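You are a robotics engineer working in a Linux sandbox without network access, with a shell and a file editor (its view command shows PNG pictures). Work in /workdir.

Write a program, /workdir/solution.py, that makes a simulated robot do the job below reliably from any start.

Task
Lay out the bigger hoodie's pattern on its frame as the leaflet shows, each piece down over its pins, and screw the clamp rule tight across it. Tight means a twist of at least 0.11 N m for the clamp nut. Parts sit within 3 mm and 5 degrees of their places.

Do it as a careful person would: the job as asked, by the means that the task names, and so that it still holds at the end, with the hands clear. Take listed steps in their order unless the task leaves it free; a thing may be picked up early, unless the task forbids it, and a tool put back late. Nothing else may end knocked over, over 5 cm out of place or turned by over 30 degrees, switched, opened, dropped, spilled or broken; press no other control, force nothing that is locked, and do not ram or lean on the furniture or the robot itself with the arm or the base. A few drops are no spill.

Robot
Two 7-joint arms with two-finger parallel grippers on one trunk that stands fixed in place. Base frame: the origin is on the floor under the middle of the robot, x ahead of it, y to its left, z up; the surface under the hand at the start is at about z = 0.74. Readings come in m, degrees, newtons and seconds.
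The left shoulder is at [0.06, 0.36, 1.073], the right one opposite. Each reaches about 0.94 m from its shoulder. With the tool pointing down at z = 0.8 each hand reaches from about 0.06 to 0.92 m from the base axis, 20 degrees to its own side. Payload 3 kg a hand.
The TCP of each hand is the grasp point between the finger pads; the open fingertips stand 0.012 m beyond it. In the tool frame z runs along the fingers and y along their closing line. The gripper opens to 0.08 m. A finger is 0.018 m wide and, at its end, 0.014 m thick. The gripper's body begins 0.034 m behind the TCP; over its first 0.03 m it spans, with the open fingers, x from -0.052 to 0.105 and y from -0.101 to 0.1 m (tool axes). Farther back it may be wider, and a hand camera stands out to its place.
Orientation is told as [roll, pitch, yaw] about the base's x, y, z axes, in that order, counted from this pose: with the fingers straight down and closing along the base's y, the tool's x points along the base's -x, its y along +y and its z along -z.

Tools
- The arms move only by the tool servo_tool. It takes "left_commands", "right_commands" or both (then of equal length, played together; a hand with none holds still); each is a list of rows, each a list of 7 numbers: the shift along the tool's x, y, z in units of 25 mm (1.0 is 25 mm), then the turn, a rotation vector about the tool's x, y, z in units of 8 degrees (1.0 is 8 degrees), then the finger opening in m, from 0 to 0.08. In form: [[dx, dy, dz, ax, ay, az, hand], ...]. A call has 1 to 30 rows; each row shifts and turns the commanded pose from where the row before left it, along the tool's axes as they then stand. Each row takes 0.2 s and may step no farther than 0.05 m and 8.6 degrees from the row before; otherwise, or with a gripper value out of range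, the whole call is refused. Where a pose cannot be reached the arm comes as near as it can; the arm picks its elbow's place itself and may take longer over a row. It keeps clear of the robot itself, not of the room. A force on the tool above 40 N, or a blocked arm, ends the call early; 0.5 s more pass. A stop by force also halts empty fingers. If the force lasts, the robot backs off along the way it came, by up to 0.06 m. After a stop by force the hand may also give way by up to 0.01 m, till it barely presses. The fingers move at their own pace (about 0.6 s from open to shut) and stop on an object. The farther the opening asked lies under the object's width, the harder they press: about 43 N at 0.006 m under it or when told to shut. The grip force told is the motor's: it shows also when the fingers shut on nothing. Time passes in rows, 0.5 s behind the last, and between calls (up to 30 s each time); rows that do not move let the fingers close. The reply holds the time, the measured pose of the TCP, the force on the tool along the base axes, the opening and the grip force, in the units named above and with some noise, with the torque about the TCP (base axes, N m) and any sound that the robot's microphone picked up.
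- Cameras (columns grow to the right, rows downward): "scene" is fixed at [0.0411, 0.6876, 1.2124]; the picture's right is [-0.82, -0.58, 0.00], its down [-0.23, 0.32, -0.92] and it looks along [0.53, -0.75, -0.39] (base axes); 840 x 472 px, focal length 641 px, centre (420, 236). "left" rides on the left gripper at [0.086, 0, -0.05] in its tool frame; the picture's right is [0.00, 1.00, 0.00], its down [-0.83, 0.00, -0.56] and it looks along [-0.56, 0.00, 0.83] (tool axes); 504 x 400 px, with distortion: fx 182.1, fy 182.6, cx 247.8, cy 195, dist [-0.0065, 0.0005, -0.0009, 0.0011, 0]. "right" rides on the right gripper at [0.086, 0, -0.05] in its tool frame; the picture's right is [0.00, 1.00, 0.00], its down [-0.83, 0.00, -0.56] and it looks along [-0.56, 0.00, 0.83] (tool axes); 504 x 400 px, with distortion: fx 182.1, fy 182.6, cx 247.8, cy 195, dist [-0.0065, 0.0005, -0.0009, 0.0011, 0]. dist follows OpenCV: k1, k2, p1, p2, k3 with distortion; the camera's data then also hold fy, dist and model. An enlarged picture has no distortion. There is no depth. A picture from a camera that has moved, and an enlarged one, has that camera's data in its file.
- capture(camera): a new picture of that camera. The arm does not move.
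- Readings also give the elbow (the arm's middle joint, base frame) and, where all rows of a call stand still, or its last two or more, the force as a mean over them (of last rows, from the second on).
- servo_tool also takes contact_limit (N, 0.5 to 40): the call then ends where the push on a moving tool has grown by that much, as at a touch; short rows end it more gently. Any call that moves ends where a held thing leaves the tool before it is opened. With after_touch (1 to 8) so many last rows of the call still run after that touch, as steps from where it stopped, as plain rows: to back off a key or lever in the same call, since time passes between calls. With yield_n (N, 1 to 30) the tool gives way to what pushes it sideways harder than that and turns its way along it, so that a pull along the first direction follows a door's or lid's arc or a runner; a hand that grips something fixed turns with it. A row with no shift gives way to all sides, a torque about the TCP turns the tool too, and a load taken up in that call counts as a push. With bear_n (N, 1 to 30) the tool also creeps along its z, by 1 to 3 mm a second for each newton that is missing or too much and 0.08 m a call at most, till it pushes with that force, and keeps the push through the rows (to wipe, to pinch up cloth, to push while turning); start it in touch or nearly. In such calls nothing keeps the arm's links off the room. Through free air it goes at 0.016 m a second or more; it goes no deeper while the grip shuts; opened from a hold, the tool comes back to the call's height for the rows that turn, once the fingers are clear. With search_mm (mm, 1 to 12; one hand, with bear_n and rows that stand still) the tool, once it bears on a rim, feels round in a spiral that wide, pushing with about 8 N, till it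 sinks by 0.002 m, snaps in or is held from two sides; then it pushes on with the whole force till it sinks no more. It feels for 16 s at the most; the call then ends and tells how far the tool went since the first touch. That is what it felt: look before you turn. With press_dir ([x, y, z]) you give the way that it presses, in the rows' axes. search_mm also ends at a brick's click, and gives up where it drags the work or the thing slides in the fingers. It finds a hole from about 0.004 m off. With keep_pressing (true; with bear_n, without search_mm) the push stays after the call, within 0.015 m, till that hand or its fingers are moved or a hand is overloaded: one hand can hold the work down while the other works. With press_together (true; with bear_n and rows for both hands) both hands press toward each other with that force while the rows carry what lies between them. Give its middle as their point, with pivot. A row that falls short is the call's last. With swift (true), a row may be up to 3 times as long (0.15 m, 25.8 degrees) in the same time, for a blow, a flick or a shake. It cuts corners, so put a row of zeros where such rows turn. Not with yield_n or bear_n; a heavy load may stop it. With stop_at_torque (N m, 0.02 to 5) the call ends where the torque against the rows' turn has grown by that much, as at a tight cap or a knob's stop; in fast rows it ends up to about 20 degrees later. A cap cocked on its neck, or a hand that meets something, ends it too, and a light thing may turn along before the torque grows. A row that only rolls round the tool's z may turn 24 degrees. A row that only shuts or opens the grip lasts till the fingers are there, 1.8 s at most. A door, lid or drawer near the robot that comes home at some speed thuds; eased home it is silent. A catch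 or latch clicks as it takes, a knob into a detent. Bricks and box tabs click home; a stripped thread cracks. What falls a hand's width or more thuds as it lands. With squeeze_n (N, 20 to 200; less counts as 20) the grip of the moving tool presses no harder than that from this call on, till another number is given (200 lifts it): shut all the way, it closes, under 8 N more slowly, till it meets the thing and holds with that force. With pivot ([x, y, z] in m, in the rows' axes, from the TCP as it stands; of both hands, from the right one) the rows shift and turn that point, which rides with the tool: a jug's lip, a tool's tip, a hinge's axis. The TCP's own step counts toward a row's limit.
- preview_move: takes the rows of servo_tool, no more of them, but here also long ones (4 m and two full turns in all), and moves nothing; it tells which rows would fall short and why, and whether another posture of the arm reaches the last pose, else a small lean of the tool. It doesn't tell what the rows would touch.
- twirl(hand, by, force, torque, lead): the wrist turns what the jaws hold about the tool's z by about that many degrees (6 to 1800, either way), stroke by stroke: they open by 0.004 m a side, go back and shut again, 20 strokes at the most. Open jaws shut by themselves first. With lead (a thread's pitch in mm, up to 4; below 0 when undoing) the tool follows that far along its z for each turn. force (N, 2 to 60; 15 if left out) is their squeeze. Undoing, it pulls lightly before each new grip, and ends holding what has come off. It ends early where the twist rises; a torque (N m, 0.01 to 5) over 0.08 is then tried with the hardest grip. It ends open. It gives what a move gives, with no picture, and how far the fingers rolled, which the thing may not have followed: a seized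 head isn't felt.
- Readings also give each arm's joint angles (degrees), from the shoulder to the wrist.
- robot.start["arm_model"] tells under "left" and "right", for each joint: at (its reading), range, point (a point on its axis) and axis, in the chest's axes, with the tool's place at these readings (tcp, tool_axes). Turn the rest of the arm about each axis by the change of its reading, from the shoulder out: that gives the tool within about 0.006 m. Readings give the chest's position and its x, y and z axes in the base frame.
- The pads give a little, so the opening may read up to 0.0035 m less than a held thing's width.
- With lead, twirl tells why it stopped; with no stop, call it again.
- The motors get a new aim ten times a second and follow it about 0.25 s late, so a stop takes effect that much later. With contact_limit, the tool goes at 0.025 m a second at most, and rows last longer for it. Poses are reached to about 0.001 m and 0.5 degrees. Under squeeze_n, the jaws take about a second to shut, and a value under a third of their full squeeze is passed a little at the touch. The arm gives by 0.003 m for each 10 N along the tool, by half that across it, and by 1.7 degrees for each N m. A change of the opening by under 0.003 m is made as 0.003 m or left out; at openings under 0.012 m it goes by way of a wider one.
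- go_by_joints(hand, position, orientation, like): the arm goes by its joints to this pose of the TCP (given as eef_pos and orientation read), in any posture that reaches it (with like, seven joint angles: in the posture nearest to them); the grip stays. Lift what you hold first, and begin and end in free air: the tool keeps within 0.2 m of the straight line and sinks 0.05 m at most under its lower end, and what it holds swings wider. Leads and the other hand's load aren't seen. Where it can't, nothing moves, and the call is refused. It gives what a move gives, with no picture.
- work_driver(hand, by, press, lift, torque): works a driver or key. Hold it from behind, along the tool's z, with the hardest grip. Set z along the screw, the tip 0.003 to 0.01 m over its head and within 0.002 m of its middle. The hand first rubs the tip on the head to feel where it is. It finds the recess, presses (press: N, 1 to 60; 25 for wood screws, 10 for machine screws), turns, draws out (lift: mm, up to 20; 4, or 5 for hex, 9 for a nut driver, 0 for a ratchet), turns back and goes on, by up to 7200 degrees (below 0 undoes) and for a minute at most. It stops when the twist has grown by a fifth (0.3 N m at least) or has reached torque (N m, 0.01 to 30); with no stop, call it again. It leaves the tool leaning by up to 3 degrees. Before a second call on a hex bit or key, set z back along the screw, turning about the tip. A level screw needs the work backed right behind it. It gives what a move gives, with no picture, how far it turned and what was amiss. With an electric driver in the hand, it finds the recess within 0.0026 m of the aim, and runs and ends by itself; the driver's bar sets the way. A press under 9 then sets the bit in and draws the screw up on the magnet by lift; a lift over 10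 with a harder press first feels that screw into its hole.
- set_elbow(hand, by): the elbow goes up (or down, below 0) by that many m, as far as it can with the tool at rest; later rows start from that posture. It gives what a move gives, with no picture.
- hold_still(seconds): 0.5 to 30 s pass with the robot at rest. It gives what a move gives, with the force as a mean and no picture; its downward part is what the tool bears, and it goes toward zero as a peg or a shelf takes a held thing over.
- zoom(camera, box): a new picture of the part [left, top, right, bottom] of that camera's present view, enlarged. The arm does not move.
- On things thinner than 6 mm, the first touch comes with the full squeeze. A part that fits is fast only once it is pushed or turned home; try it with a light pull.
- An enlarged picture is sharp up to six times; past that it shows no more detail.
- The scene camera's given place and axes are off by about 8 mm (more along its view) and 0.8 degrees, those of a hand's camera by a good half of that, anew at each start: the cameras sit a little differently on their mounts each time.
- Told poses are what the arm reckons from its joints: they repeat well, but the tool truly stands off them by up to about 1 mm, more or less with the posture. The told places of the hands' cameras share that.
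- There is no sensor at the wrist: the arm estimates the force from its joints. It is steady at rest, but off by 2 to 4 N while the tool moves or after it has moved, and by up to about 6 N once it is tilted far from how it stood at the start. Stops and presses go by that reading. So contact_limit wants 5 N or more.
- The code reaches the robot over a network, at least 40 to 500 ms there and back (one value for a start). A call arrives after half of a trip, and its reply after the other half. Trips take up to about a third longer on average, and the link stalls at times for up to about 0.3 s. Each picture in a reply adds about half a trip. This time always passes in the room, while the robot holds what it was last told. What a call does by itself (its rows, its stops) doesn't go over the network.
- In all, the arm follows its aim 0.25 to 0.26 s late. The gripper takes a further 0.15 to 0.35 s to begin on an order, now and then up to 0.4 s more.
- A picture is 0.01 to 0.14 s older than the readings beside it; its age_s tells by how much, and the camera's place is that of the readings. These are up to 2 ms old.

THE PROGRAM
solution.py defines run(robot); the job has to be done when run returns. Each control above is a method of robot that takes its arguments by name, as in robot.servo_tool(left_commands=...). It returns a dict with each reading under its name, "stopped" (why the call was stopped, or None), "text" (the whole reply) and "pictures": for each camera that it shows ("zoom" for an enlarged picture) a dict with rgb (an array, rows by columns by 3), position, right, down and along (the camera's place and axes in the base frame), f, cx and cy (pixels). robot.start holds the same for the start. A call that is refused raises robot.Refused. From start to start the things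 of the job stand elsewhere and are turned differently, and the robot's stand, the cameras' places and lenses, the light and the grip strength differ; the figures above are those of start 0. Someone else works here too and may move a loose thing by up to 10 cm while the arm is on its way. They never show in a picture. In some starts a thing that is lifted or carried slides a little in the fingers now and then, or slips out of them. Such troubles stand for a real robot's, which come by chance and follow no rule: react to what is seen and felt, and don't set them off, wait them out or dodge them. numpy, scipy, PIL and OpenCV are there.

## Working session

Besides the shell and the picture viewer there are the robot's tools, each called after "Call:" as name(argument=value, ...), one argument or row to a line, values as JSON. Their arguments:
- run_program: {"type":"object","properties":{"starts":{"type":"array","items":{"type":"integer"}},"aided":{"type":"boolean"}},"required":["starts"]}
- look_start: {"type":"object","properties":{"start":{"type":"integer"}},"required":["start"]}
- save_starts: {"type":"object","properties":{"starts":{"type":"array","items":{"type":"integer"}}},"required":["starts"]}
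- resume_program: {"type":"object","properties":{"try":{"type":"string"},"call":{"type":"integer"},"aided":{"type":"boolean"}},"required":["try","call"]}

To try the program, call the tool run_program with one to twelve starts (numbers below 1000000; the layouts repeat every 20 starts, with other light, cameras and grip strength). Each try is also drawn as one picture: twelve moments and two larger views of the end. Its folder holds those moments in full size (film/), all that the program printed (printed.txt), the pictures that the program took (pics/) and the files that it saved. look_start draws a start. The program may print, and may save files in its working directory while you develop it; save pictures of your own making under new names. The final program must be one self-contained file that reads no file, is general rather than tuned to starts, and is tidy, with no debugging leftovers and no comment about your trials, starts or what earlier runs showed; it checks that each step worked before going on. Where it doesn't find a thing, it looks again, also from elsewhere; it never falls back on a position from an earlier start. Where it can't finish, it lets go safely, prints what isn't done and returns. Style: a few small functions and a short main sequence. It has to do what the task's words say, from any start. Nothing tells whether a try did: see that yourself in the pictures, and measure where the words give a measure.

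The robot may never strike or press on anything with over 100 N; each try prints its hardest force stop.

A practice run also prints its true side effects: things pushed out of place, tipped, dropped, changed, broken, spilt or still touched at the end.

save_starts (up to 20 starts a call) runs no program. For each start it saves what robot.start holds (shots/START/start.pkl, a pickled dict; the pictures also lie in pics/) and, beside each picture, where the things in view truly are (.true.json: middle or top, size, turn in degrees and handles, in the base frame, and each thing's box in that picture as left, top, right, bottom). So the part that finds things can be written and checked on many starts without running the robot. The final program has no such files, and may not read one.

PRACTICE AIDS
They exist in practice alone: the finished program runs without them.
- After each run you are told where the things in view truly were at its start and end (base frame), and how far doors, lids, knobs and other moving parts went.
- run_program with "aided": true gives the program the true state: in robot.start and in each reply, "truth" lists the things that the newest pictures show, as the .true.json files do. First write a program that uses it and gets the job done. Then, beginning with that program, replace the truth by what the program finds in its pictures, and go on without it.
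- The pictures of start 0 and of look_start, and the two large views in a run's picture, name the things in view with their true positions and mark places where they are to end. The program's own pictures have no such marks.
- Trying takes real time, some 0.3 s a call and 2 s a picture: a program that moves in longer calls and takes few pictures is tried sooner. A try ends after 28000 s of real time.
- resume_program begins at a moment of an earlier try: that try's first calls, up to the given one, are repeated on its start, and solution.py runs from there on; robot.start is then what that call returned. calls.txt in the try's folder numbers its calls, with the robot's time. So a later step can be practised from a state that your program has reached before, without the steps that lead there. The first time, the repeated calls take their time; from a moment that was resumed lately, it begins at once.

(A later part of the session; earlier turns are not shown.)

View /workdir/tmp/r108a.png

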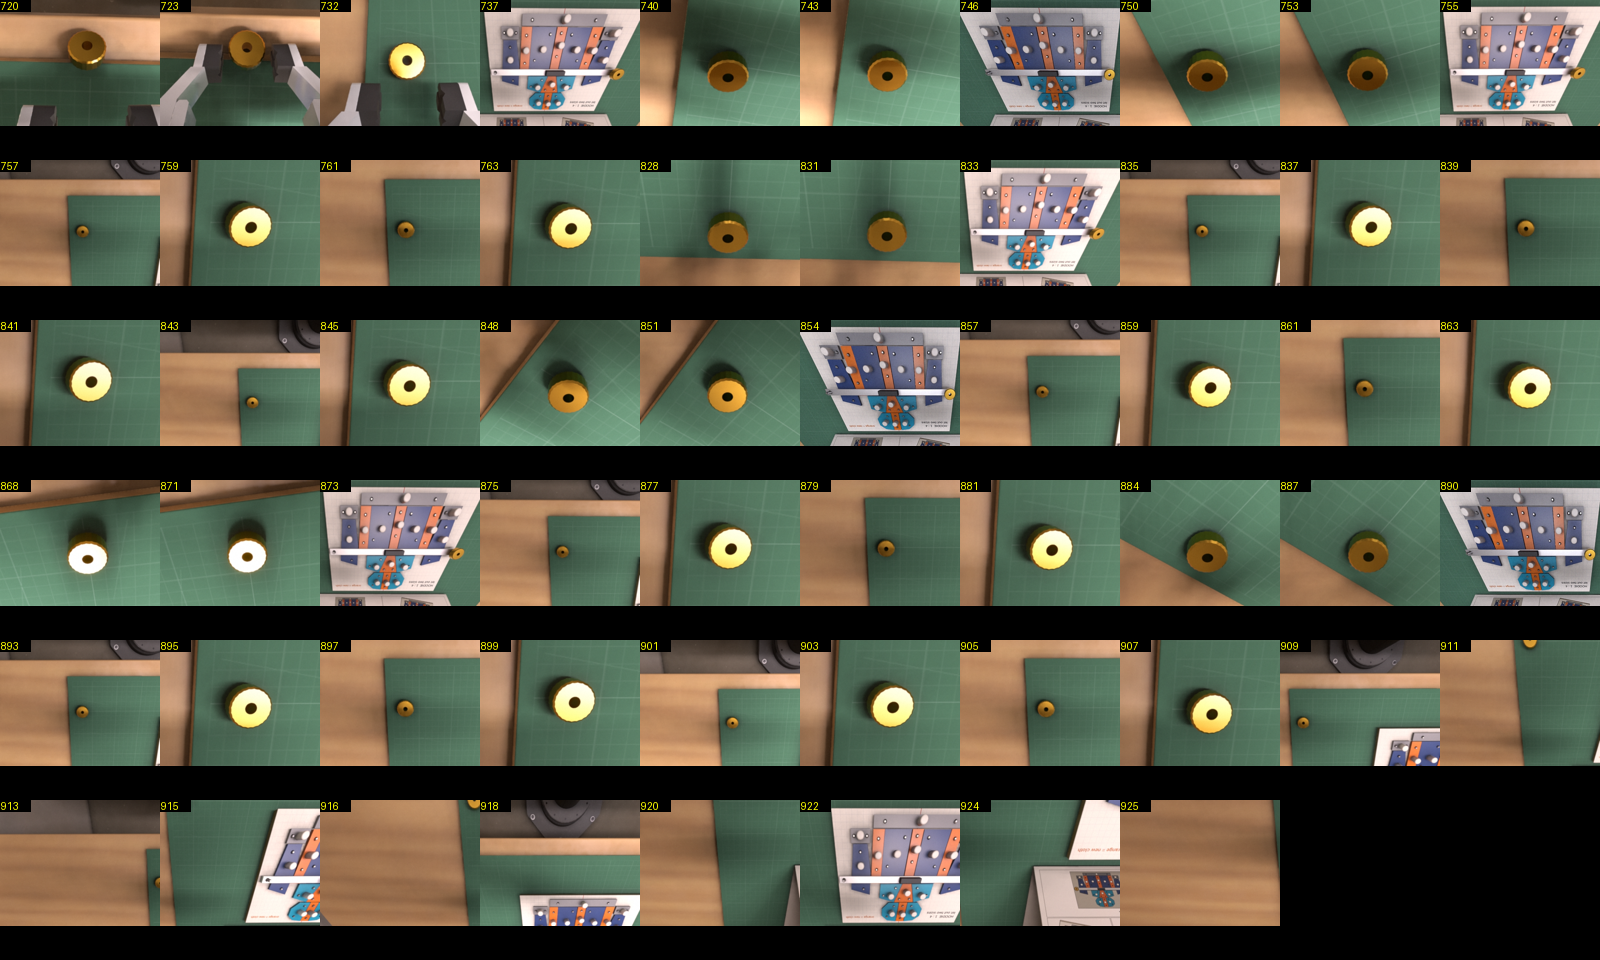

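View /workdir/tmp/r108b.png

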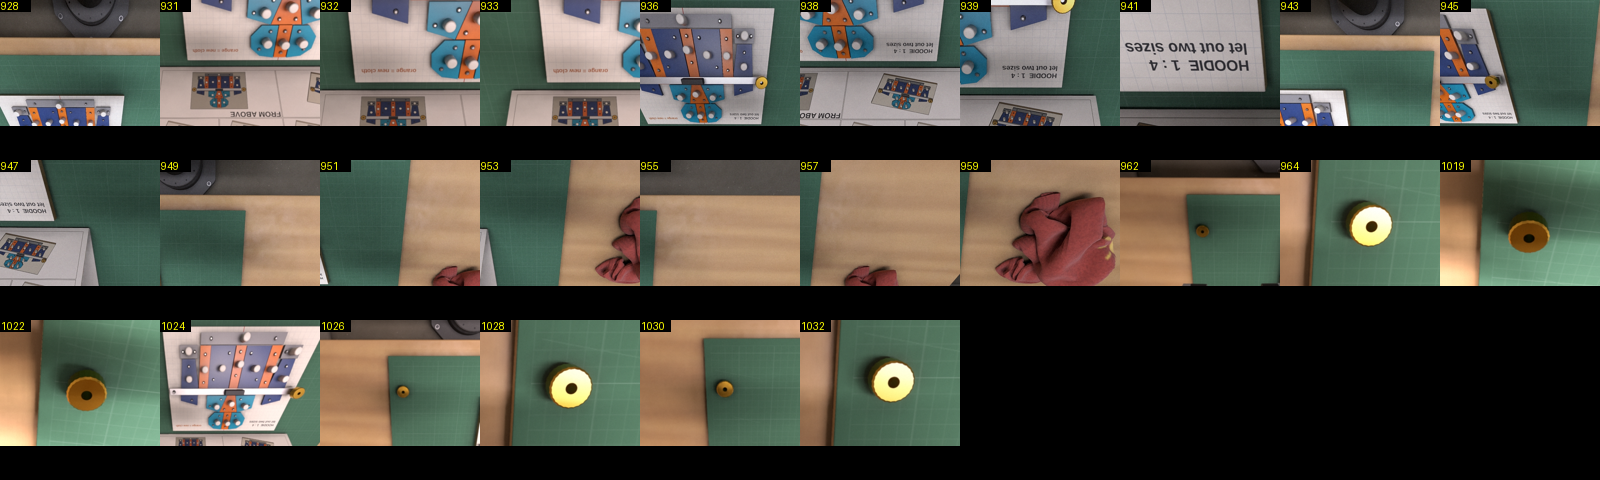

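View /workdir/tmp/r112a.png

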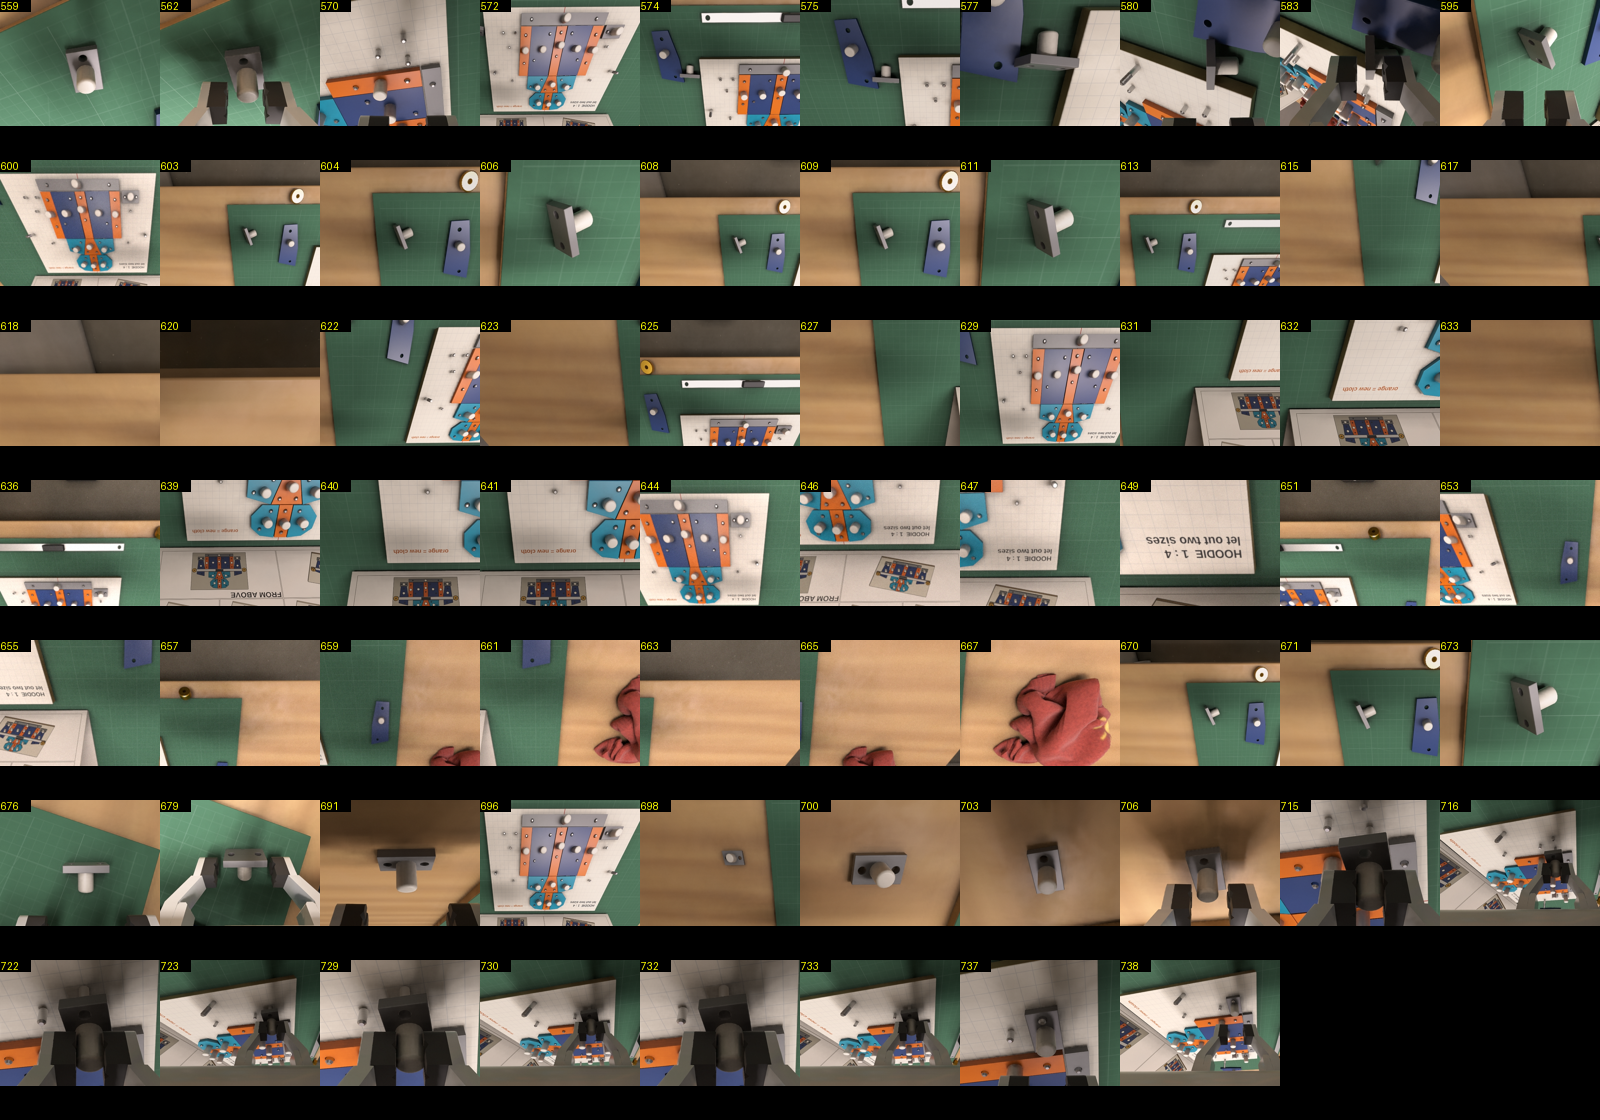

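View /workdir/tmp/r112b.png

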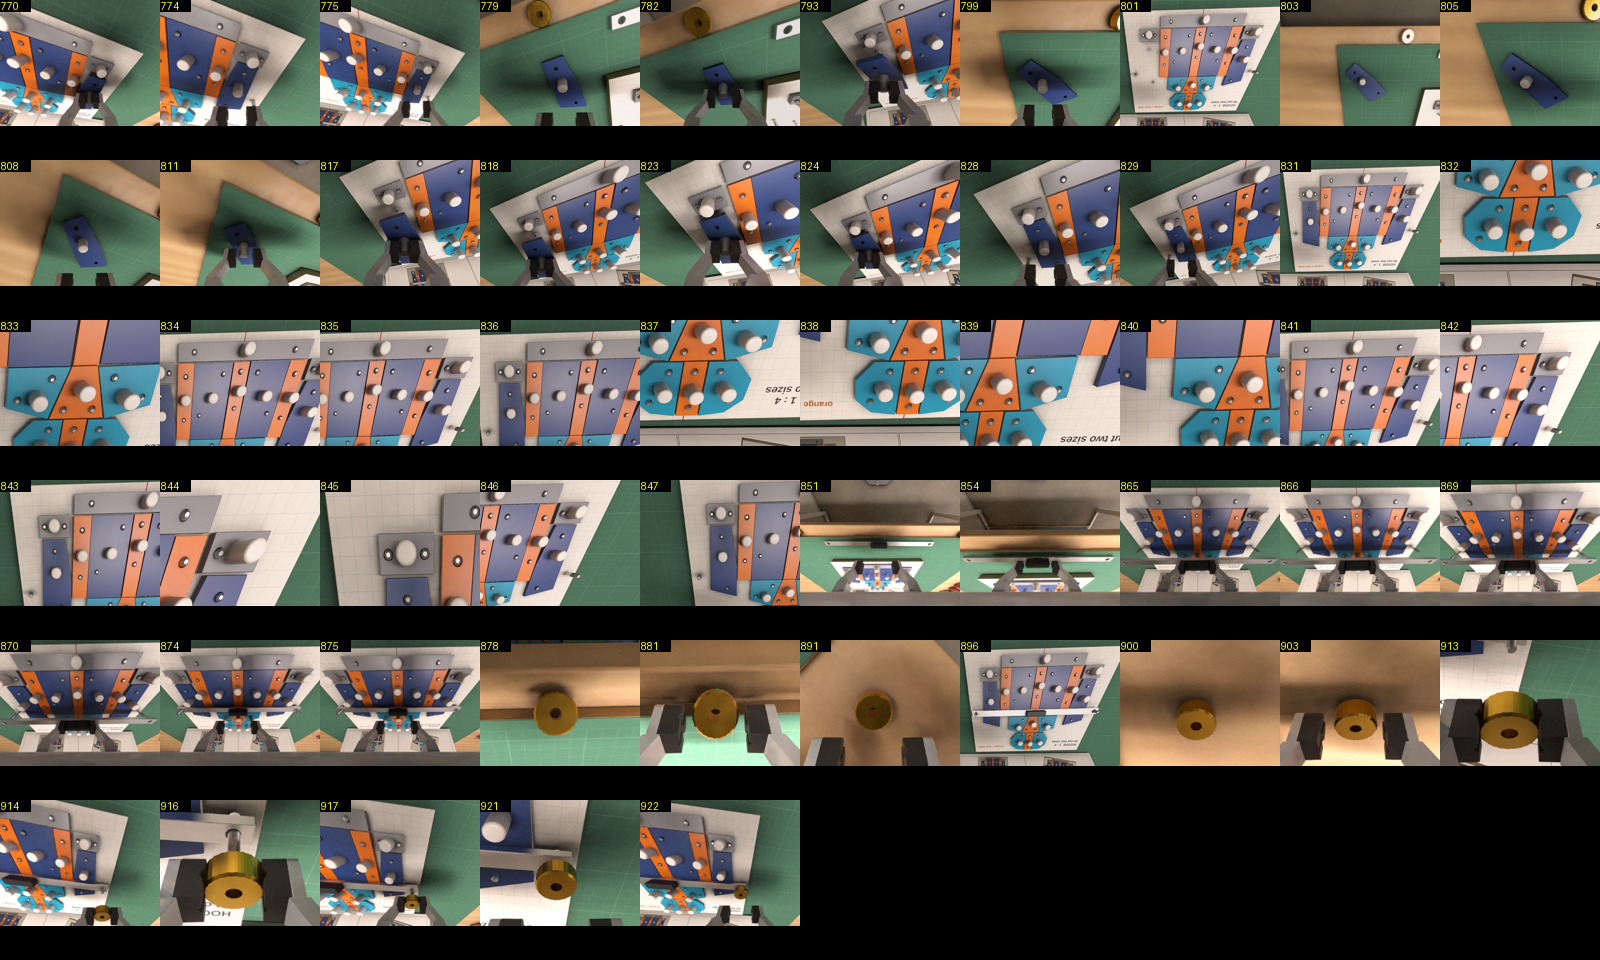

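```bash
cd /workdir && sed -n 1,535p solution.py
```

```text
"""Lays the hoodie pattern out on its pin frame and screws the clamp rule down across it.

Everything is found by matching the edges of 3-D models to the pictures of the hand cameras.
Poses are 4 x 4 matrices in m; the drawings below are in mm, in the frame's own axes: from the
middle of its top, x toward the leaflet, y to the left, z up.
"""
from contextlib import suppress
from dataclasses import dataclass
from functools import lru_cache
from itertools import product
from operator import itemgetter

import cv2
import numpy as np
from scipy.spatial import ConvexHull
from scipy.spatial.transform import Rotation

MM = 1e-3
TABLE_Z = 0.74
MAT, BOARD, PLATE, KNOB, PIN, STUD, RULE, COLLAR, NUT = np.array([8.5, 14, 5.65, 22.4, 9, 24.5, 6.3, 3, 14.05]) * MM
THREAD, PITCH = 6.4 * MM, 1 * MM                # how high above the rule a nut meets its thread, and its fall per turn
TIGHT = 0.18                                    # N m; the task asks for 0.11
TIP = 11 * MM                                   # fingertips beyond the TCP
HOVER = 36 * MM                                 # how far the hand stands off before and after a grip
LEAN = 65                                       # degrees by which the hand may lean

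# name: outline, holes, knob; of mirrored pairs, the left one
PATTERN = {
    "hood gusset": ([(106, 10), (106, -10), (53, -10), (53, 10)], [(97, 0), (62, 0)], (79.5, 0)),
    "neck insert": ([(52, 23), (52, -23), (9, -10), (9, 10)], [(44, 12), (44, -12)], (26, 0)),
    "centre strip": ([(8, 10), (8, -10), (-86, -10), (-86, 10)], [(-34, 0), (-76, 0)], (-55, 0)),
    "front": ([(8, 60), (8, 11), (-86, 11), (-86, 60)], [(-26, 49), (-74, 22)], (-48, 35)),
    "hood half": ([(106, 11), (103, 34), (90, 49), (70, 51), (53, 36), (53, 11)], [(91, 36), (62, 22)], (77, 27)),
    "yoke": ([(52, 24), (42, 60), (9, 60), (9, 11)], [(35, 51), (18, 25)], (33, 36)),
    "hem band": ([(-87, 82), (-87, -82), (-105, -82), (-105, 82)], [(-96, 62), (-96, -62)], (-96, 0)),
    "side panel": ([(8, 82), (8, 61), (-86, 61), (-86, 82)], [(-20, 71.5), (-72, 71.5)], (-46, 71.5)),
    "cuff": ([(-65, 123), (-65, 87), (-87, 87), (-87, 123)], [(-76, 117), (-76, 93)], (-76, 105)),
    "sleeve": ([(22, 126), (34, 83), (-14, 83), (-64, 91.5), (-64, 119)], [(20, 98), (-51, 105)], (-28, 104)),
}
STUDS = [(-1, 140), (-1, -140)]


class Stuck(Exception):
    """The job can't go on."""


# ---------------------------------------------------------------- poses and solids

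def pose(position=(0, 0, 0), angles=(0, 0, 0)):
    T = np.eye(4)
    T[:3, :3], T[:3, 3] = Rotation.from_euler("xyz", angles, degrees=True).as_matrix(), position
    return T


DOWN = pose(angles=(0, 180, 0))                 # the tool's axes at orientation 0, 0, 0
inv, first, second = np.linalg.inv, itemgetter(0), itemgetter(1)


def twist(x):
    T = np.eye(4)
    T[:3, :3], T[:3, 3] = Rotation.from_rotvec(x[3:]).as_matrix(), x[:3]
    return T


def untwist(T):
    return np.r_[T[:3, 3], Rotation.from_matrix(T[:3, :3]).as_rotvec()]


def carry(T, points):
    return points @ T[:3, :3].T + T[:3, 3]


def raised(T, by):
    return pose((0, 0, by)) @ T


def lowest(T, points):
    return carry(T, points)[:, 2].min()


def tilt_of(T):
    return np.degrees(np.arccos(np.clip(T[2, 2], -1, 1)))


def yaw_of(T):
    return np.degrees(np.arctan2(T[1, 0], T[0, 0]))


def within(A, B, mm, degrees):
    miss = untwist(inv(A) @ B)
    return np.linalg.norm(miss[:3]) < mm * MM and np.linalg.norm(miss[3:]) < np.radians(degrees)


def layer(outline, z):
    return np.column_stack([np.array(outline) * MM, np.full(len(outline), z)])


def rectangle(x, y):
    return [(x, y), (x, -y), (-x, -y), (-x, y)]


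def block(xs, ys, zs):
    return np.array([(x, y, z) for x in xs for y in ys for z in zs]) * MM


def lathe(middle, *profile, sides=24):
    """Points of a round solid, from its (radius in mm, height in m) pairs."""
    a = np.arange(sides) * 2 * np.pi / sides
    return np.vstack([layer(middle + r * np.column_stack([np.cos(a), np.sin(a)]), z) for r, z in profile])


class Solid:
    """A convex body: its corners, and its planes, all of which give a negative distance inside."""

    def __init__(self, points, planes=None):
        self.points, self.middle = points, points.mean(0)
        self.planes = np.unique(ConvexHull(points).equations.round(7), axis=0) if planes is None else planes
        self.radius = np.linalg.norm(points - self.middle, axis=1).max()

    def distances(self, points):
        return points @ self.planes[:, :3].T + self.planes[:, 3]

    def gap(self, other):
        return max(self.distances(other.points).min(0).max(), other.distances(self.points).min(0).max())


def placed(T, solids):
    back = inv(T)
    return [Solid(carry(T, solid.points), solid.planes @ back) for solid in solids]


def prism(outline, bottom, top):
    return Solid(np.vstack([layer(outline, bottom), layer(outline, top)]))


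def hidden(eye, points, solids):
    """Which points a solid hides from the eye."""
    out = np.zeros(len(points), bool)
    for solid in solids:
        a, b = solid.distances(eye) + 0.3 * MM, solid.distances(points) + 0.3 * MM
        with np.errstate(all="ignore"):
            t = a / (a - b)
        out |= np.where(a > b, t, 0).max(1, initial=0) < np.where(a < b, t, 1).min(1, initial=1)
    return out


def gaps(solids, obstacles):
    """The gaps between the solids and those obstacles that are near them."""
    middles, radii = np.array([o.middle for o in obstacles]), np.array([o.radius for o in obstacles])
    return np.array([1.0] + [solid.gap(obstacles[i]) for solid in solids for i in np.flatnonzero(
        np.linalg.norm(middles - solid.middle, axis=1) < radii + solid.radius + 10 * MM)])


# ---------------------------------------------------------------- the kit

@dataclass
class Hold:
    """A place where the fingers can shut on a part."""
    T: np.ndarray                               # its middle in the part's axes, with y along the closing line
    width: float
    step: int                                   # degrees between the closing lines that suit it


class Model:
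    """A part of the kit, with its origin in its underside, below its handle."""

    def __init__(self, name, shapes, solids, face=0.0, symmetry=360, holds=()):
        self.name, self.solids = name, solids
        self.shapes = shapes                    # convex point sets whose outlines show as edges, the two faces first
        self.face = face                        # height of the upper face
        self.symmetry = symmetry                # degrees after which it looks the same
        self.holds = holds                      # the handle, then those for when it lies overturned
        self.points = np.vstack([solid.points for solid in solids])
        self.radius = np.linalg.norm(self.points[:, :2], axis=1).max()


def twins(model, T):
    """The poses in which a part looks as it does in this one."""
    return [T @ pose(angles=(0, 0, yaw)) for yaw in range(0, 360, model.symmetry)]


def plate(name, outline, holes, bore, thick, handle, *rest):
    faces = [layer(outline, z) for z in (thick, 0)]
    rims = [lathe(hole, (bore, z)) for z in (thick, 0) for hole in holes]
    return Model(name, faces + rims + [handle], [prism(outline, 0, thick), Solid(handle)], thick, *rest)


def face_holds(outline, thick, aside):
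    """Holds on the faces of a plate that stands on edge: just inside each edge, so many mm aside from the handle."""
    spots = []
    for a, b in zip(outline, np.roll(outline, 1, axis=0)):
        along = (b - a) / np.linalg.norm(b - a)
        foot = a - (a @ along) * along
        inside = foot * (1 - 2 / np.linalg.norm(foot))
        spots += [inside + shift * along for shift in (-aside, aside) if a @ along - 2 < shift < b @ along + 2]
    return [Hold(pose(spot, (90, 0, 0)), thick, 180) for spot in layer(spots, thick / 2)]


def piece(name, side):
    outline, holes, _ = ((np.array(v) - PATTERN[name][2]) * (1, side) for v in PATTERN[name])
    knob = lathe((0, 0), (6.55, PLATE), (6.55, KNOB - 1.2 * MM), (5.85, KNOB))
    symmetry = 180 if name in ("hood gusset", "hem band", "cuff") else 360
    outline = outline - 0.1 * np.sign(outline - outline.mean(0))
    middle, size, yaw = cv2.minAreaRect((outline * MM).astype(np.float32))
    holds = [Hold(pose((0, 0, PIN + 8.5 * MM)), 13 * MM, 10)]
    holds += [Hold(pose((*middle, PLATE / 2), (0, 0, yaw + turn)) @ pose((share * length, 0, 0)), width, 180)
              for width, length, turn in zip(size, size[::-1], (90, 0)) if width < 0.06 for share in (0, -0.3, 0.3)]
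    return plate(name, outline, holes, 3.05, PLATE, knob, symmetry, holds + face_holds(outline, PLATE, 19))


def frame_model():
    spots = {(x, y * side) for _, holes, _ in PATTERN.values() for x, y in holes for side in (1, -1)}
    pins = [lathe(spot, (2.47, 0), (2.47, PIN - 1.3 * MM), (1.45, PIN), sides=16) for spot in sorted(spots)]
    studs = [lathe(spot, (2.95, 0), (2.95, STUD - 1.6 * MM), (1.95, STUD), sides=16) for spot in STUDS]
    board = rectangle(113.7, 154.7)
    rim = np.linspace(board, np.roll(board, 1, axis=0), 20, endpoint=False).reshape(-1, 2)
    return Model("frame", [layer(rim, 0)] + studs + pins, [prism(board, -BOARD, 0)]), [Solid(p) for p in studs + pins]


def rule_model():
    handle = np.vstack([layer(rectangle(6 - i, 22 - j), RULE + z * MM) for i, j, z in
                        [(1, 1, 0), (0, 1, 1), (1, 0, 1), (0, 1, 13), (1, 0, 13), (1, 1, 14)]])
    outline = np.array(rectangle(7, 149.7))
    holds = [Hold(pose((0, 0, RULE + z * MM)), 44 * MM, 180) for z in (8.5, 12)] + face_holds(outline, RULE, 34)
    return plate("clamp rule", outline, [(0, 140), (0, -140)], 3.75, RULE, handle, 180, holds)


def nut_model():
    rims = [lathe((0, 0), profile) for profile in [(11.1, NUT), (7.43, 0), (3.3, NUT), (3.3, 0)]]
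    collar = lathe((0, 0), (7.43, 0), (7.43, COLLAR))
    body = lathe((0, 0), (11.1, COLLAR), (12.05, COLLAR + 1.15 * MM), (12.05, NUT - 1.15 * MM), (11.1, NUT))
    holds = [Hold(pose((0, 0, COLLAR + z * MM)), 24 * MM, 10) for z in (8, 1.5)]
    return Model("clamp nut", rims + [collar, body], [Solid(collar), Solid(body)], NUT, 30, holds)


def leaflet_steps():
    """(model, seat on the frame) of every part, in the leaflet's order."""
    steps = []
    for name, (_, _, (x, y)) in PATTERN.items():
        for side in (1, -1) if y else (1,):
            alike = side < 0 and name in ("side panel", "cuff")
            steps.append((steps[-1][0] if alike else piece(name, side), pose((x * MM, y * side * MM, 0))))
    steps.append((CLAMP_RULE, pose((STUDS[0][0] * MM, 0, PLATE))))
    return steps + [(CLAMP_NUT, pose((x * MM, y * MM, PLATE + RULE + THREAD))) for x, y in STUDS]


(FRAME, POSTS), CLAMP_RULE, CLAMP_NUT = frame_model(), rule_model(), nut_model()
BARE_BOARD = Model("board", FRAME.shapes[:1], FRAME.solids)
STEPS = leaflet_steps()
*PIECES, RULE_STEP, LEFT_NUT, RIGHT_NUT = range(len(STEPS))
UNCOVERED = [step for step in PIECES if gaps(placed(STEPS[step][1], STEPS[step][0].solids), CLAMP_RULE.solids).min() > 0]
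LEAFLET = Solid(np.vstack([block((129, 330), (-216, 216), [-14]), block((289, 330), (-216, 216), [254])]))
CAMERA = Solid(block((68, 107), (-20, 20), (-46, -100)))


@lru_cache
def hand_solids(opening):
    """The fingers and the gripper's body in the tool's axes."""
    inner = opening / MM / 2
    fingers = [block((-x, x), s * (inner + np.array(ys)), zs) for s in (1, -1)
               for x, ys, zs in [(9.3, (0, 14.7), (-7, 11.2)), (11, (5, 26.5), (-38, -22))]]
    necks = [np.vstack([block((-10, 10), s * (inner + np.array(ys)), [z]) for ys, z in [((7, 14.7), -6), ((12, 26.5), -24)]])
             for s in (1, -1)]
    body = np.vstack([block((-20, 20), (-102, 102), (-36, -110)), block((-31, 31), (-40, 40), (-36, -110))])
    return [Solid(points) for points in fingers + necks + [body, block((-53, -30), (-17, 17), (-46, -84))]]


# ---------------------------------------------------------------- seeing

def camera_pose(picture):
    axes = np.column_stack([picture["right"], picture["down"], picture["along"]])
    return twist(np.r_[picture["position"], Rotation.from_matrix(axes).as_rotvec()])


class View:
    """An enlarged picture, with the pose of its camera and the solids that stand in its way."""

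    def __init__(self, picture, correction, blockers):
        self.T = camera_pose(picture) @ correction
        self.f, self.middle = picture["f"], np.array([picture["cx"], picture["cy"]]) - 0.5
        self.rgb, self.blockers = picture["rgb"], blockers
        self.colours = cv2.GaussianBlur(self.rgb.astype(np.float32) + 25, (0, 0), 0.8)
        self.unexplained = np.pad(np.ones(np.array(self.rgb.shape[:2]) - 8, np.uint8), 4)

    def project(self, points):
        seen = (points - self.T[:3, 3]) @ self.T[:3, :3]
        return seen[..., :2] / np.maximum(seen[..., 2:], 4 * MM) * self.f + self.middle

    def covers(self, pixels):
        return ((pixels > 3) & (pixels < np.array(self.rgb.shape[1::-1]) - 4)).all(-1)

    def pixels_per_mm(self, points):
        return self.f * MM / max(np.linalg.norm(points - self.T[:3, 3], axis=1).min(), 0.04)

    def slid(self, T, by):
        """A pose raised along the line of sight."""
        ray = T[:3, 3] - self.T[:3, 3]
        return pose(ray * by / ray[2]) @ T

    def shows(self, T, expected, mm, degrees):
        """Whether a pose taken from this picture, which tells its distance poorly, is the expected one."""
        ray, miss = expected[:3, 3] - self.T[:3, 3], (T - expected)[:3, 3]
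        return within(pose(-0.65 * ray * (miss @ ray) / (ray @ ray)) @ T, expected, mm, degrees)

    def hull(self, points):
        return cv2.convexHull(self.project(points).round().astype(np.int32))

    def contrast(self, points):
        """How much the colour inside a shape's outline differs from that around it."""
        inside = cv2.fillConvexPoly(np.zeros_like(self.unexplained), self.hull(points), 1)
        inner, outer = self.colours[inside > 0], self.colours[cv2.dilate(inside, np.ones((15, 15))) > inside]
        return np.abs(np.log(np.median(inner, 0) / np.median(outer, 0))).max() if len(outer) else 0

    def explain(self, points, inside=False):
        """Keeps the outline of a known shape, or all of it, out of later searches."""
        hull = self.hull(points)
        cv2.polylines(self.unexplained, [hull], True, 0, int(3 * self.pixels_per_mm(points)) + 4)
        if inside:
            cv2.fillConvexPoly(self.unexplained, hull, 0)

    def from_above(self, middle, cells, cell):
        """The colours and the unexplained share on a level grid round the middle."""
        steps = (np.arange(cells) + 0.5 - cells / 2) * cell
        pixels = self.project(middle + np.dstack([*np.meshgrid(steps, steps), np.zeros((cells, cells))])).astype(np.float32)
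        return (np.log(cv2.remap(self.colours, pixels, None, cv2.INTER_LINEAR, borderMode=cv2.BORDER_REPLICATE)),
                cv2.remap(self.unexplained, pixels, None, cv2.INTER_NEAREST))


def outlines(model, T, eye, project, spacing):
    """Points along the model's visible outlines, with their normals in the projection and their shapes' numbers."""
    rows = [np.zeros((0, 6))]
    for number, points in enumerate(model.shapes):
        flat = project(carry(T, points))
        ahead = np.flatnonzero(np.abs(flat).max(1) < 2000)
        if len(ahead) < 3:
            continue
        a = ahead[cv2.convexHull(flat[ahead].astype(np.float32), returnPoints=False)[:, 0]]
        b = np.append(a[1:], a[0])
        side = flat[b] - flat[a]
        length = np.hypot(*side.T) + 1e-9
        ends = length.cumsum()
        along = (np.arange(count := min(max(int(ends[-1] / spacing), 6), 400)) + 0.5) * ends[-1] / count
        i = np.searchsorted(ends, along)
        share = ((ends[i] - along) / length[i])[:, None]
        rows.append(np.column_stack([points[a[i]] * share + points[b[i]] * (1 - share),
                                     side[i, ::-1] * (1, -1) / length[i, None], np.full(count, number)]))
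    rows = np.vstack(rows)
    rows = rows[~hidden((eye - T[:3, 3]) @ T[:3, :3], rows[:, :3], model.solids)]
    return rows[:, :3], rows[:, 3:5], rows[:, 5].astype(int)


def nearest_edges(view, pixels, normals, reach, pale=False):
    """How far along each normal the likeliest edge lies, in pixels, and how clear it is (0 to 1).

    Of a pale thing, only edges count that are darker outside than inside."""
    offsets = np.arange(-reach - 1.5, reach + 1.6, 0.5)
    spots = (pixels[:, None] + offsets[:, None] * normals[:, None]).astype(np.float32)
    profile = cv2.remap(view.colours, spots, None, cv2.INTER_LINEAR, borderMode=cv2.BORDER_REPLICATE)
    fall = (profile[:, :-4] - profile[:, 4:]) / profile.mean(1, keepdims=True) / 2
    slope = np.maximum(fall.min(2), 0) if pale else np.linalg.norm(fall, axis=2)
    offsets, before, here, after = offsets[3:-3], slope[:, :-2], slope[:, 1:-1], slope[:, 2:]
    merit = np.where((here >= before) & (here > after), np.minimum(here, 0.1 + here / 5), 0) * np.exp(-(offsets / reach) ** 2)
    best = np.arange(len(pixels)), merit.argmax(1)
    finer = (before[best] - after[best]) / (before[best] - 2 * here[best] + after[best] - 1e-9) / 4
    clarity = np.clip((here[best] - 0.02) / 0.03, 0, 1) * (merit[best] > 0)
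    return offsets[best[1]] + np.clip(finer, -0.5, 0.5), clarity


def matches(model, T, view, reach, outer):
    """Per visible outline point: the reach, the way to its edge, the edge's clarity, the shape's number and
    the slopes of the point's pixel by the pose of the model and by that of the camera."""
    points, normals, numbers = outlines(model, T, view.T[:3, 3], view.project, 4)
    pixels = view.project(carry(T, points))
    keep = view.covers(pixels)
    keep[keep] = ~hidden(view.T[:3, 3], carry(T, points[keep]), view.blockers)
    # Where a plate's side looks narrow, its two edges would be mistaken for each other: only the inner or the outer counts.
    relative, opposite = inv(view.T) @ T, points * (1, 1, -1) + (0, 0, model.face)
    far = (opposite - points)[:, 2] * (inv(relative)[2, 3] - model.face / 2) > 0
    side = ((view.project(carry(T, opposite)) - pixels) * normals).sum(1)
    keep &= (numbers > 1) | (model.face == 0) | (np.abs(side) > 2 * reach + 1) | (side < 0 if outer else ~far)
    if not keep.any():
        return np.zeros((0, 16))
    points, normals = points[keep], normals[keep]
    seen = carry(relative, points)
    depth = np.maximum(seen[:, 2:], 0.01)
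    push = np.column_stack([normals, -(normals * seen[:, :2] / depth).sum(1)]) * view.f / depth
    own = push @ relative[:3, :3]
    miss, clarity = nearest_edges(view, pixels[keep], normals, reach, pale=model is BARE_BOARD)
    return np.column_stack([np.full(len(points), reach), miss, clarity, numbers[keep],
                            own, np.cross(points, own), -push, -np.cross(seen, push)])


def fit(model, guess, views, doubt, reach_mm=2.5, camera_doubt=(1e-4, 1e-4), outer=False):
    """Draws the model onto the edges within reach of it; gives its pose and the share of its outline that was found.

    doubt is that about the guess, in mm and degrees, for all of the model's axes or for each. With
    camera_doubt, the camera's seat on the hand is fitted too, and the views are corrected. With outer,
    a plate's silhouette is followed rather than the crease just inside it.
    """
    units = np.repeat([MM, np.radians(1)], 3)
    prior = np.r_[np.repeat(doubt, 6 // len(doubt)) * units, np.repeat(camera_doubt, 3) * units] ** -2.0
    scales = np.array([view.pixels_per_mm(carry(guess, np.vstack(model.shapes))) for view in views])
    T, seat, finest = guess, np.eye(4), np.maximum(0.45 * scales, 2)
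    for reaches in [*np.geomspace(np.maximum(reach_mm * scales, 5), finest, 7), finest]:
        rows = np.vstack([matches(model, T, view, reach, outer) for view, reach in zip(views, reaches)])
        if len(rows) < 15:
            return guess, 0.0
        (reach, miss, clarity, numbers), slopes = rows[:, :4].T, rows[:, 4:]
        offset, step = np.r_[untwist(inv(guess) @ T), untwist(seat)], np.zeros(12)
        for _ in range(4):
            weights = clarity / (1 + ((miss - slopes @ step) / (0.25 * reach)) ** 2) / (0.25 * reach + 1) ** 2
            step = np.linalg.solve(slopes.T * weights @ slopes + np.diag(prior), slopes.T @ (weights * miss) - prior * offset)
        T, seat = T @ twist(step[:6]), seat @ twist(step[6:])
        for view in views:
            view.T = view.T @ twist(step[6:])
    found = clarity * (np.abs(miss - slopes @ step) < reach / 2)
    weights = np.maximum(np.bincount(numbers.astype(int)), 8)[numbers.astype(int)] ** -0.5
    return T, float(found @ weights / weights.sum())


def best_fit(model, guesses, views, doubt, reaches=(2.5,)):
    tries = product(guesses, reaches, [False] if model in (FRAME, CLAMP_NUT) else [False, True])
    return max((fit(model, guess, views, doubt, reach, outer=outer) for guess, reach, outer in tries), key=second)


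def fit_either_way_up(model, guesses, views, doubt):
    """A nut looks much the same with its collar on top, and is then favoured, as half of the collar shows no edge."""
    flipped = [guess @ pose((0, 0, COLLAR + NUT), (180, 0, 0)) for guess in guesses if model is CLAMP_NUT]
    fits = [best_fit(model, [guess], views, doubt) for guess in guesses + flipped]
    return fits[np.argmax([quality * (1.3 if T[2, 2] < -0.8 else 1) for T, quality in fits])]


def edge_maps(view, middle, cells, cell):
    """For eight directions, how clear an unexplained edge passes each cell of a level grid round the middle."""
    colours, unexplained = view.from_above(middle, 2 * cells, cell / 2)
    gx, gy = (cv2.Sobel(colours, cv2.CV_32F, *order) / 8 for order in ((1, 0), (0, 1)))
    xx, yy, xy = (gx * gx).sum(2), (gy * gy).sum(2), (gx * gy).sum(2)
    strength = np.clip((np.sqrt(xx + yy) - 0.025) / 0.06, 0, 1) * unexplained
    angle = np.arctan2(2 * xy, xx - yy) / 2
    maps = [cv2.dilate(strength * np.square(np.cos(angle - k * np.pi / 8)) ** 4, np.ones((2, 2))) for k in range(8)]
    return [cv2.resize(m, (cells, cells), interpolation=cv2.INTER_AREA) for m in maps]


def clutter(view, middle, half, least, cell=2 * MM):
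    """The places in a level square where unexplained edges run crosswise, strongest first."""
    span, margin = 2 * round(half / cell) + 1, 12
    dense = np.array([cv2.GaussianBlur(m, (0, 0), 10 * MM / cell) for m in edge_maps(view, middle, span + 2 * margin, cell)])
    crosswise = np.sqrt(dense[:4] * dense[4:]).mean(0)
    peaks = (crosswise * (crosswise == cv2.dilate(crosswise, np.ones((13, 13)))))[margin:-margin, margin:-margin]
    return [middle + np.array([x - span // 2, y - span // 2, 0]) * cell
            for y, x in sorted(zip(*np.nonzero(peaks > least)), key=lambda spot: -peaks[spot])]


def search(model, view, middle, half, turns, cell=2 * MM):
    """Slides the model, in each of the turns, over a level square; gives the best (score, pose) of each, best first."""
    eye, span, margin = view.T[:3, 3], 2 * round(half / cell) + 1, round(model.radius * 1.3 / cell) + 16
    maps = [m - 0.6 * cv2.blur(m, (7, 7)) for m in edge_maps(view, middle + (0, 0, model.face), span + 2 * margin, cell)]
    level = middle[2] + model.face

    def on_grid(points):
        return (eye + (points - eye) * ((level - eye[2]) / (points[:, 2:] - eye[2])) - middle)[:, :2] / cell

    found = []
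    for turn in turns:
        T = raised(turn, -lowest(turn, model.points) * (model is not FRAME))
        T[:3, 3] += middle
        points, normals, _ = outlines(model, T, eye, on_grid, 2 + model.radius / cell / 12)
        spots = np.clip(on_grid(carry(T, points)).round().astype(int) + margin, 0, 2 * margin)
        directions = (np.arctan2(normals[:, 1], normals[:, 0]) * 8 / np.pi).round().astype(int) % 8
        total = np.zeros((span, span), np.float32)
        for (x, y), k in zip(spots.tolist(), directions.tolist()):
            total += maps[k][y:y + span, x:x + span]
        _, best, _, spot = cv2.minMaxLoc(total)
        T[:2, 3] += (np.array(spot) - span // 2) * cell
        found.append((best / len(spots), T))
    return sorted(found, key=first, reverse=True)


@lru_cache
def turns_of(model, askew=False):
    """The ways in which a part may lie: flat or, if askew, propped up or tipped over."""
    ups = [np.array([0, 0, 1.0])]
    if askew:
        propped = [pose(angles=(tilt, 0, way))[:3, 2] for tilt in (20, 40, 60) for way in range(0, model.symmetry, 45)]
        for up in propped + list(-Solid(model.points).planes[:, :3]):
            if np.max(np.array(ups) @ up) < np.cos(np.radians(14)):
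                ups.append(up)
    full = 360 if askew else model.symmetry
    count = int(np.ceil(np.radians(full) * model.radius / (3.2 * MM)))
    rests = [twist(np.r_[0, 0, 0, Rotation.align_vectors([[0, 0, 1]], [up])[0].as_rotvec()]) for up in ups]
    return [pose(angles=(0, 0, yaw)) @ rest for yaw in np.arange(count) * full / count for rest in rests]


def likeliest(models, view, place, askew):
    """The model that best explains the edges at a place, and the different poses in which it does, best first."""
    hits = []
    for model in models:
        found = search(model, view, place, min(model.radius * 0.9 + 0.01, 0.09), turns_of(model, askew))
        hits += [(score, model, T) for score, T in found[:300 if askew else 1] if score > 0.33]
    fits = [(quality, model, T) for model, start in distinct(hits, 14 if askew else 6)
            for T, quality in [fit(model, start, [view], (8, 15), 4)] if quality > 0.55]
    best, winner, _ = max(fits, key=first, default=(0, None, None))
    good = [(quality, model, T) for quality, model, T in fits if model is winner and quality > best - 0.2]
    return winner, [T for _, T in distinct(good, 4)]


def distinct(candidates, count):
    """Of (score, model, pose), the best few models and poses that do not look alike."""
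    kept = []
    for _, model, T in sorted(candidates, key=first, reverse=True):
        alike = (within(T, twin, 12, 17) for other, U in kept if other is model for twin in twins(model, U))
        if len(kept) < count and not any(alike):
            kept.append((model, T))
    return kept


def credit(model, T, views):
    """How well a pose is borne out: by its outline in every picture and by its colour in the first."""
    return min(fit(model, T, [view], (2, 2))[1] for view in views) + 0.4 * min(views[0].contrast(carry(T, model.points)), 0.5)


def patch(views, middle, colour, cell=2 * MM, cells=700):
    """The outline, in mm, of the largest level patch of a colour."""
    seen = np.zeros((cells, cells), np.uint8)
    for view in views:
        colours, unexplained = view.from_above(middle, cells, cell)
        seen |= colour(*np.moveaxis(colours, 2, 0)) & unexplained
    seen = cv2.morphologyEx(seen, cv2.MORPH_OPEN, np.ones((3, 3)))
    contours, _ = cv2.findContours(seen, cv2.RETR_EXTERNAL, cv2.CHAIN_APPROX_SIMPLE)
    large = [contour[:, 0] for contour in contours if cv2.contourArea(contour) * cell ** 2 > 0.003]
    return ((cv2.convexHull(np.vstack(large))[:, 0] + 0.5 - cells / 2) * cell + middle[:2]) / MM if large else None


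# ---------------------------------------------------------------- moving
```

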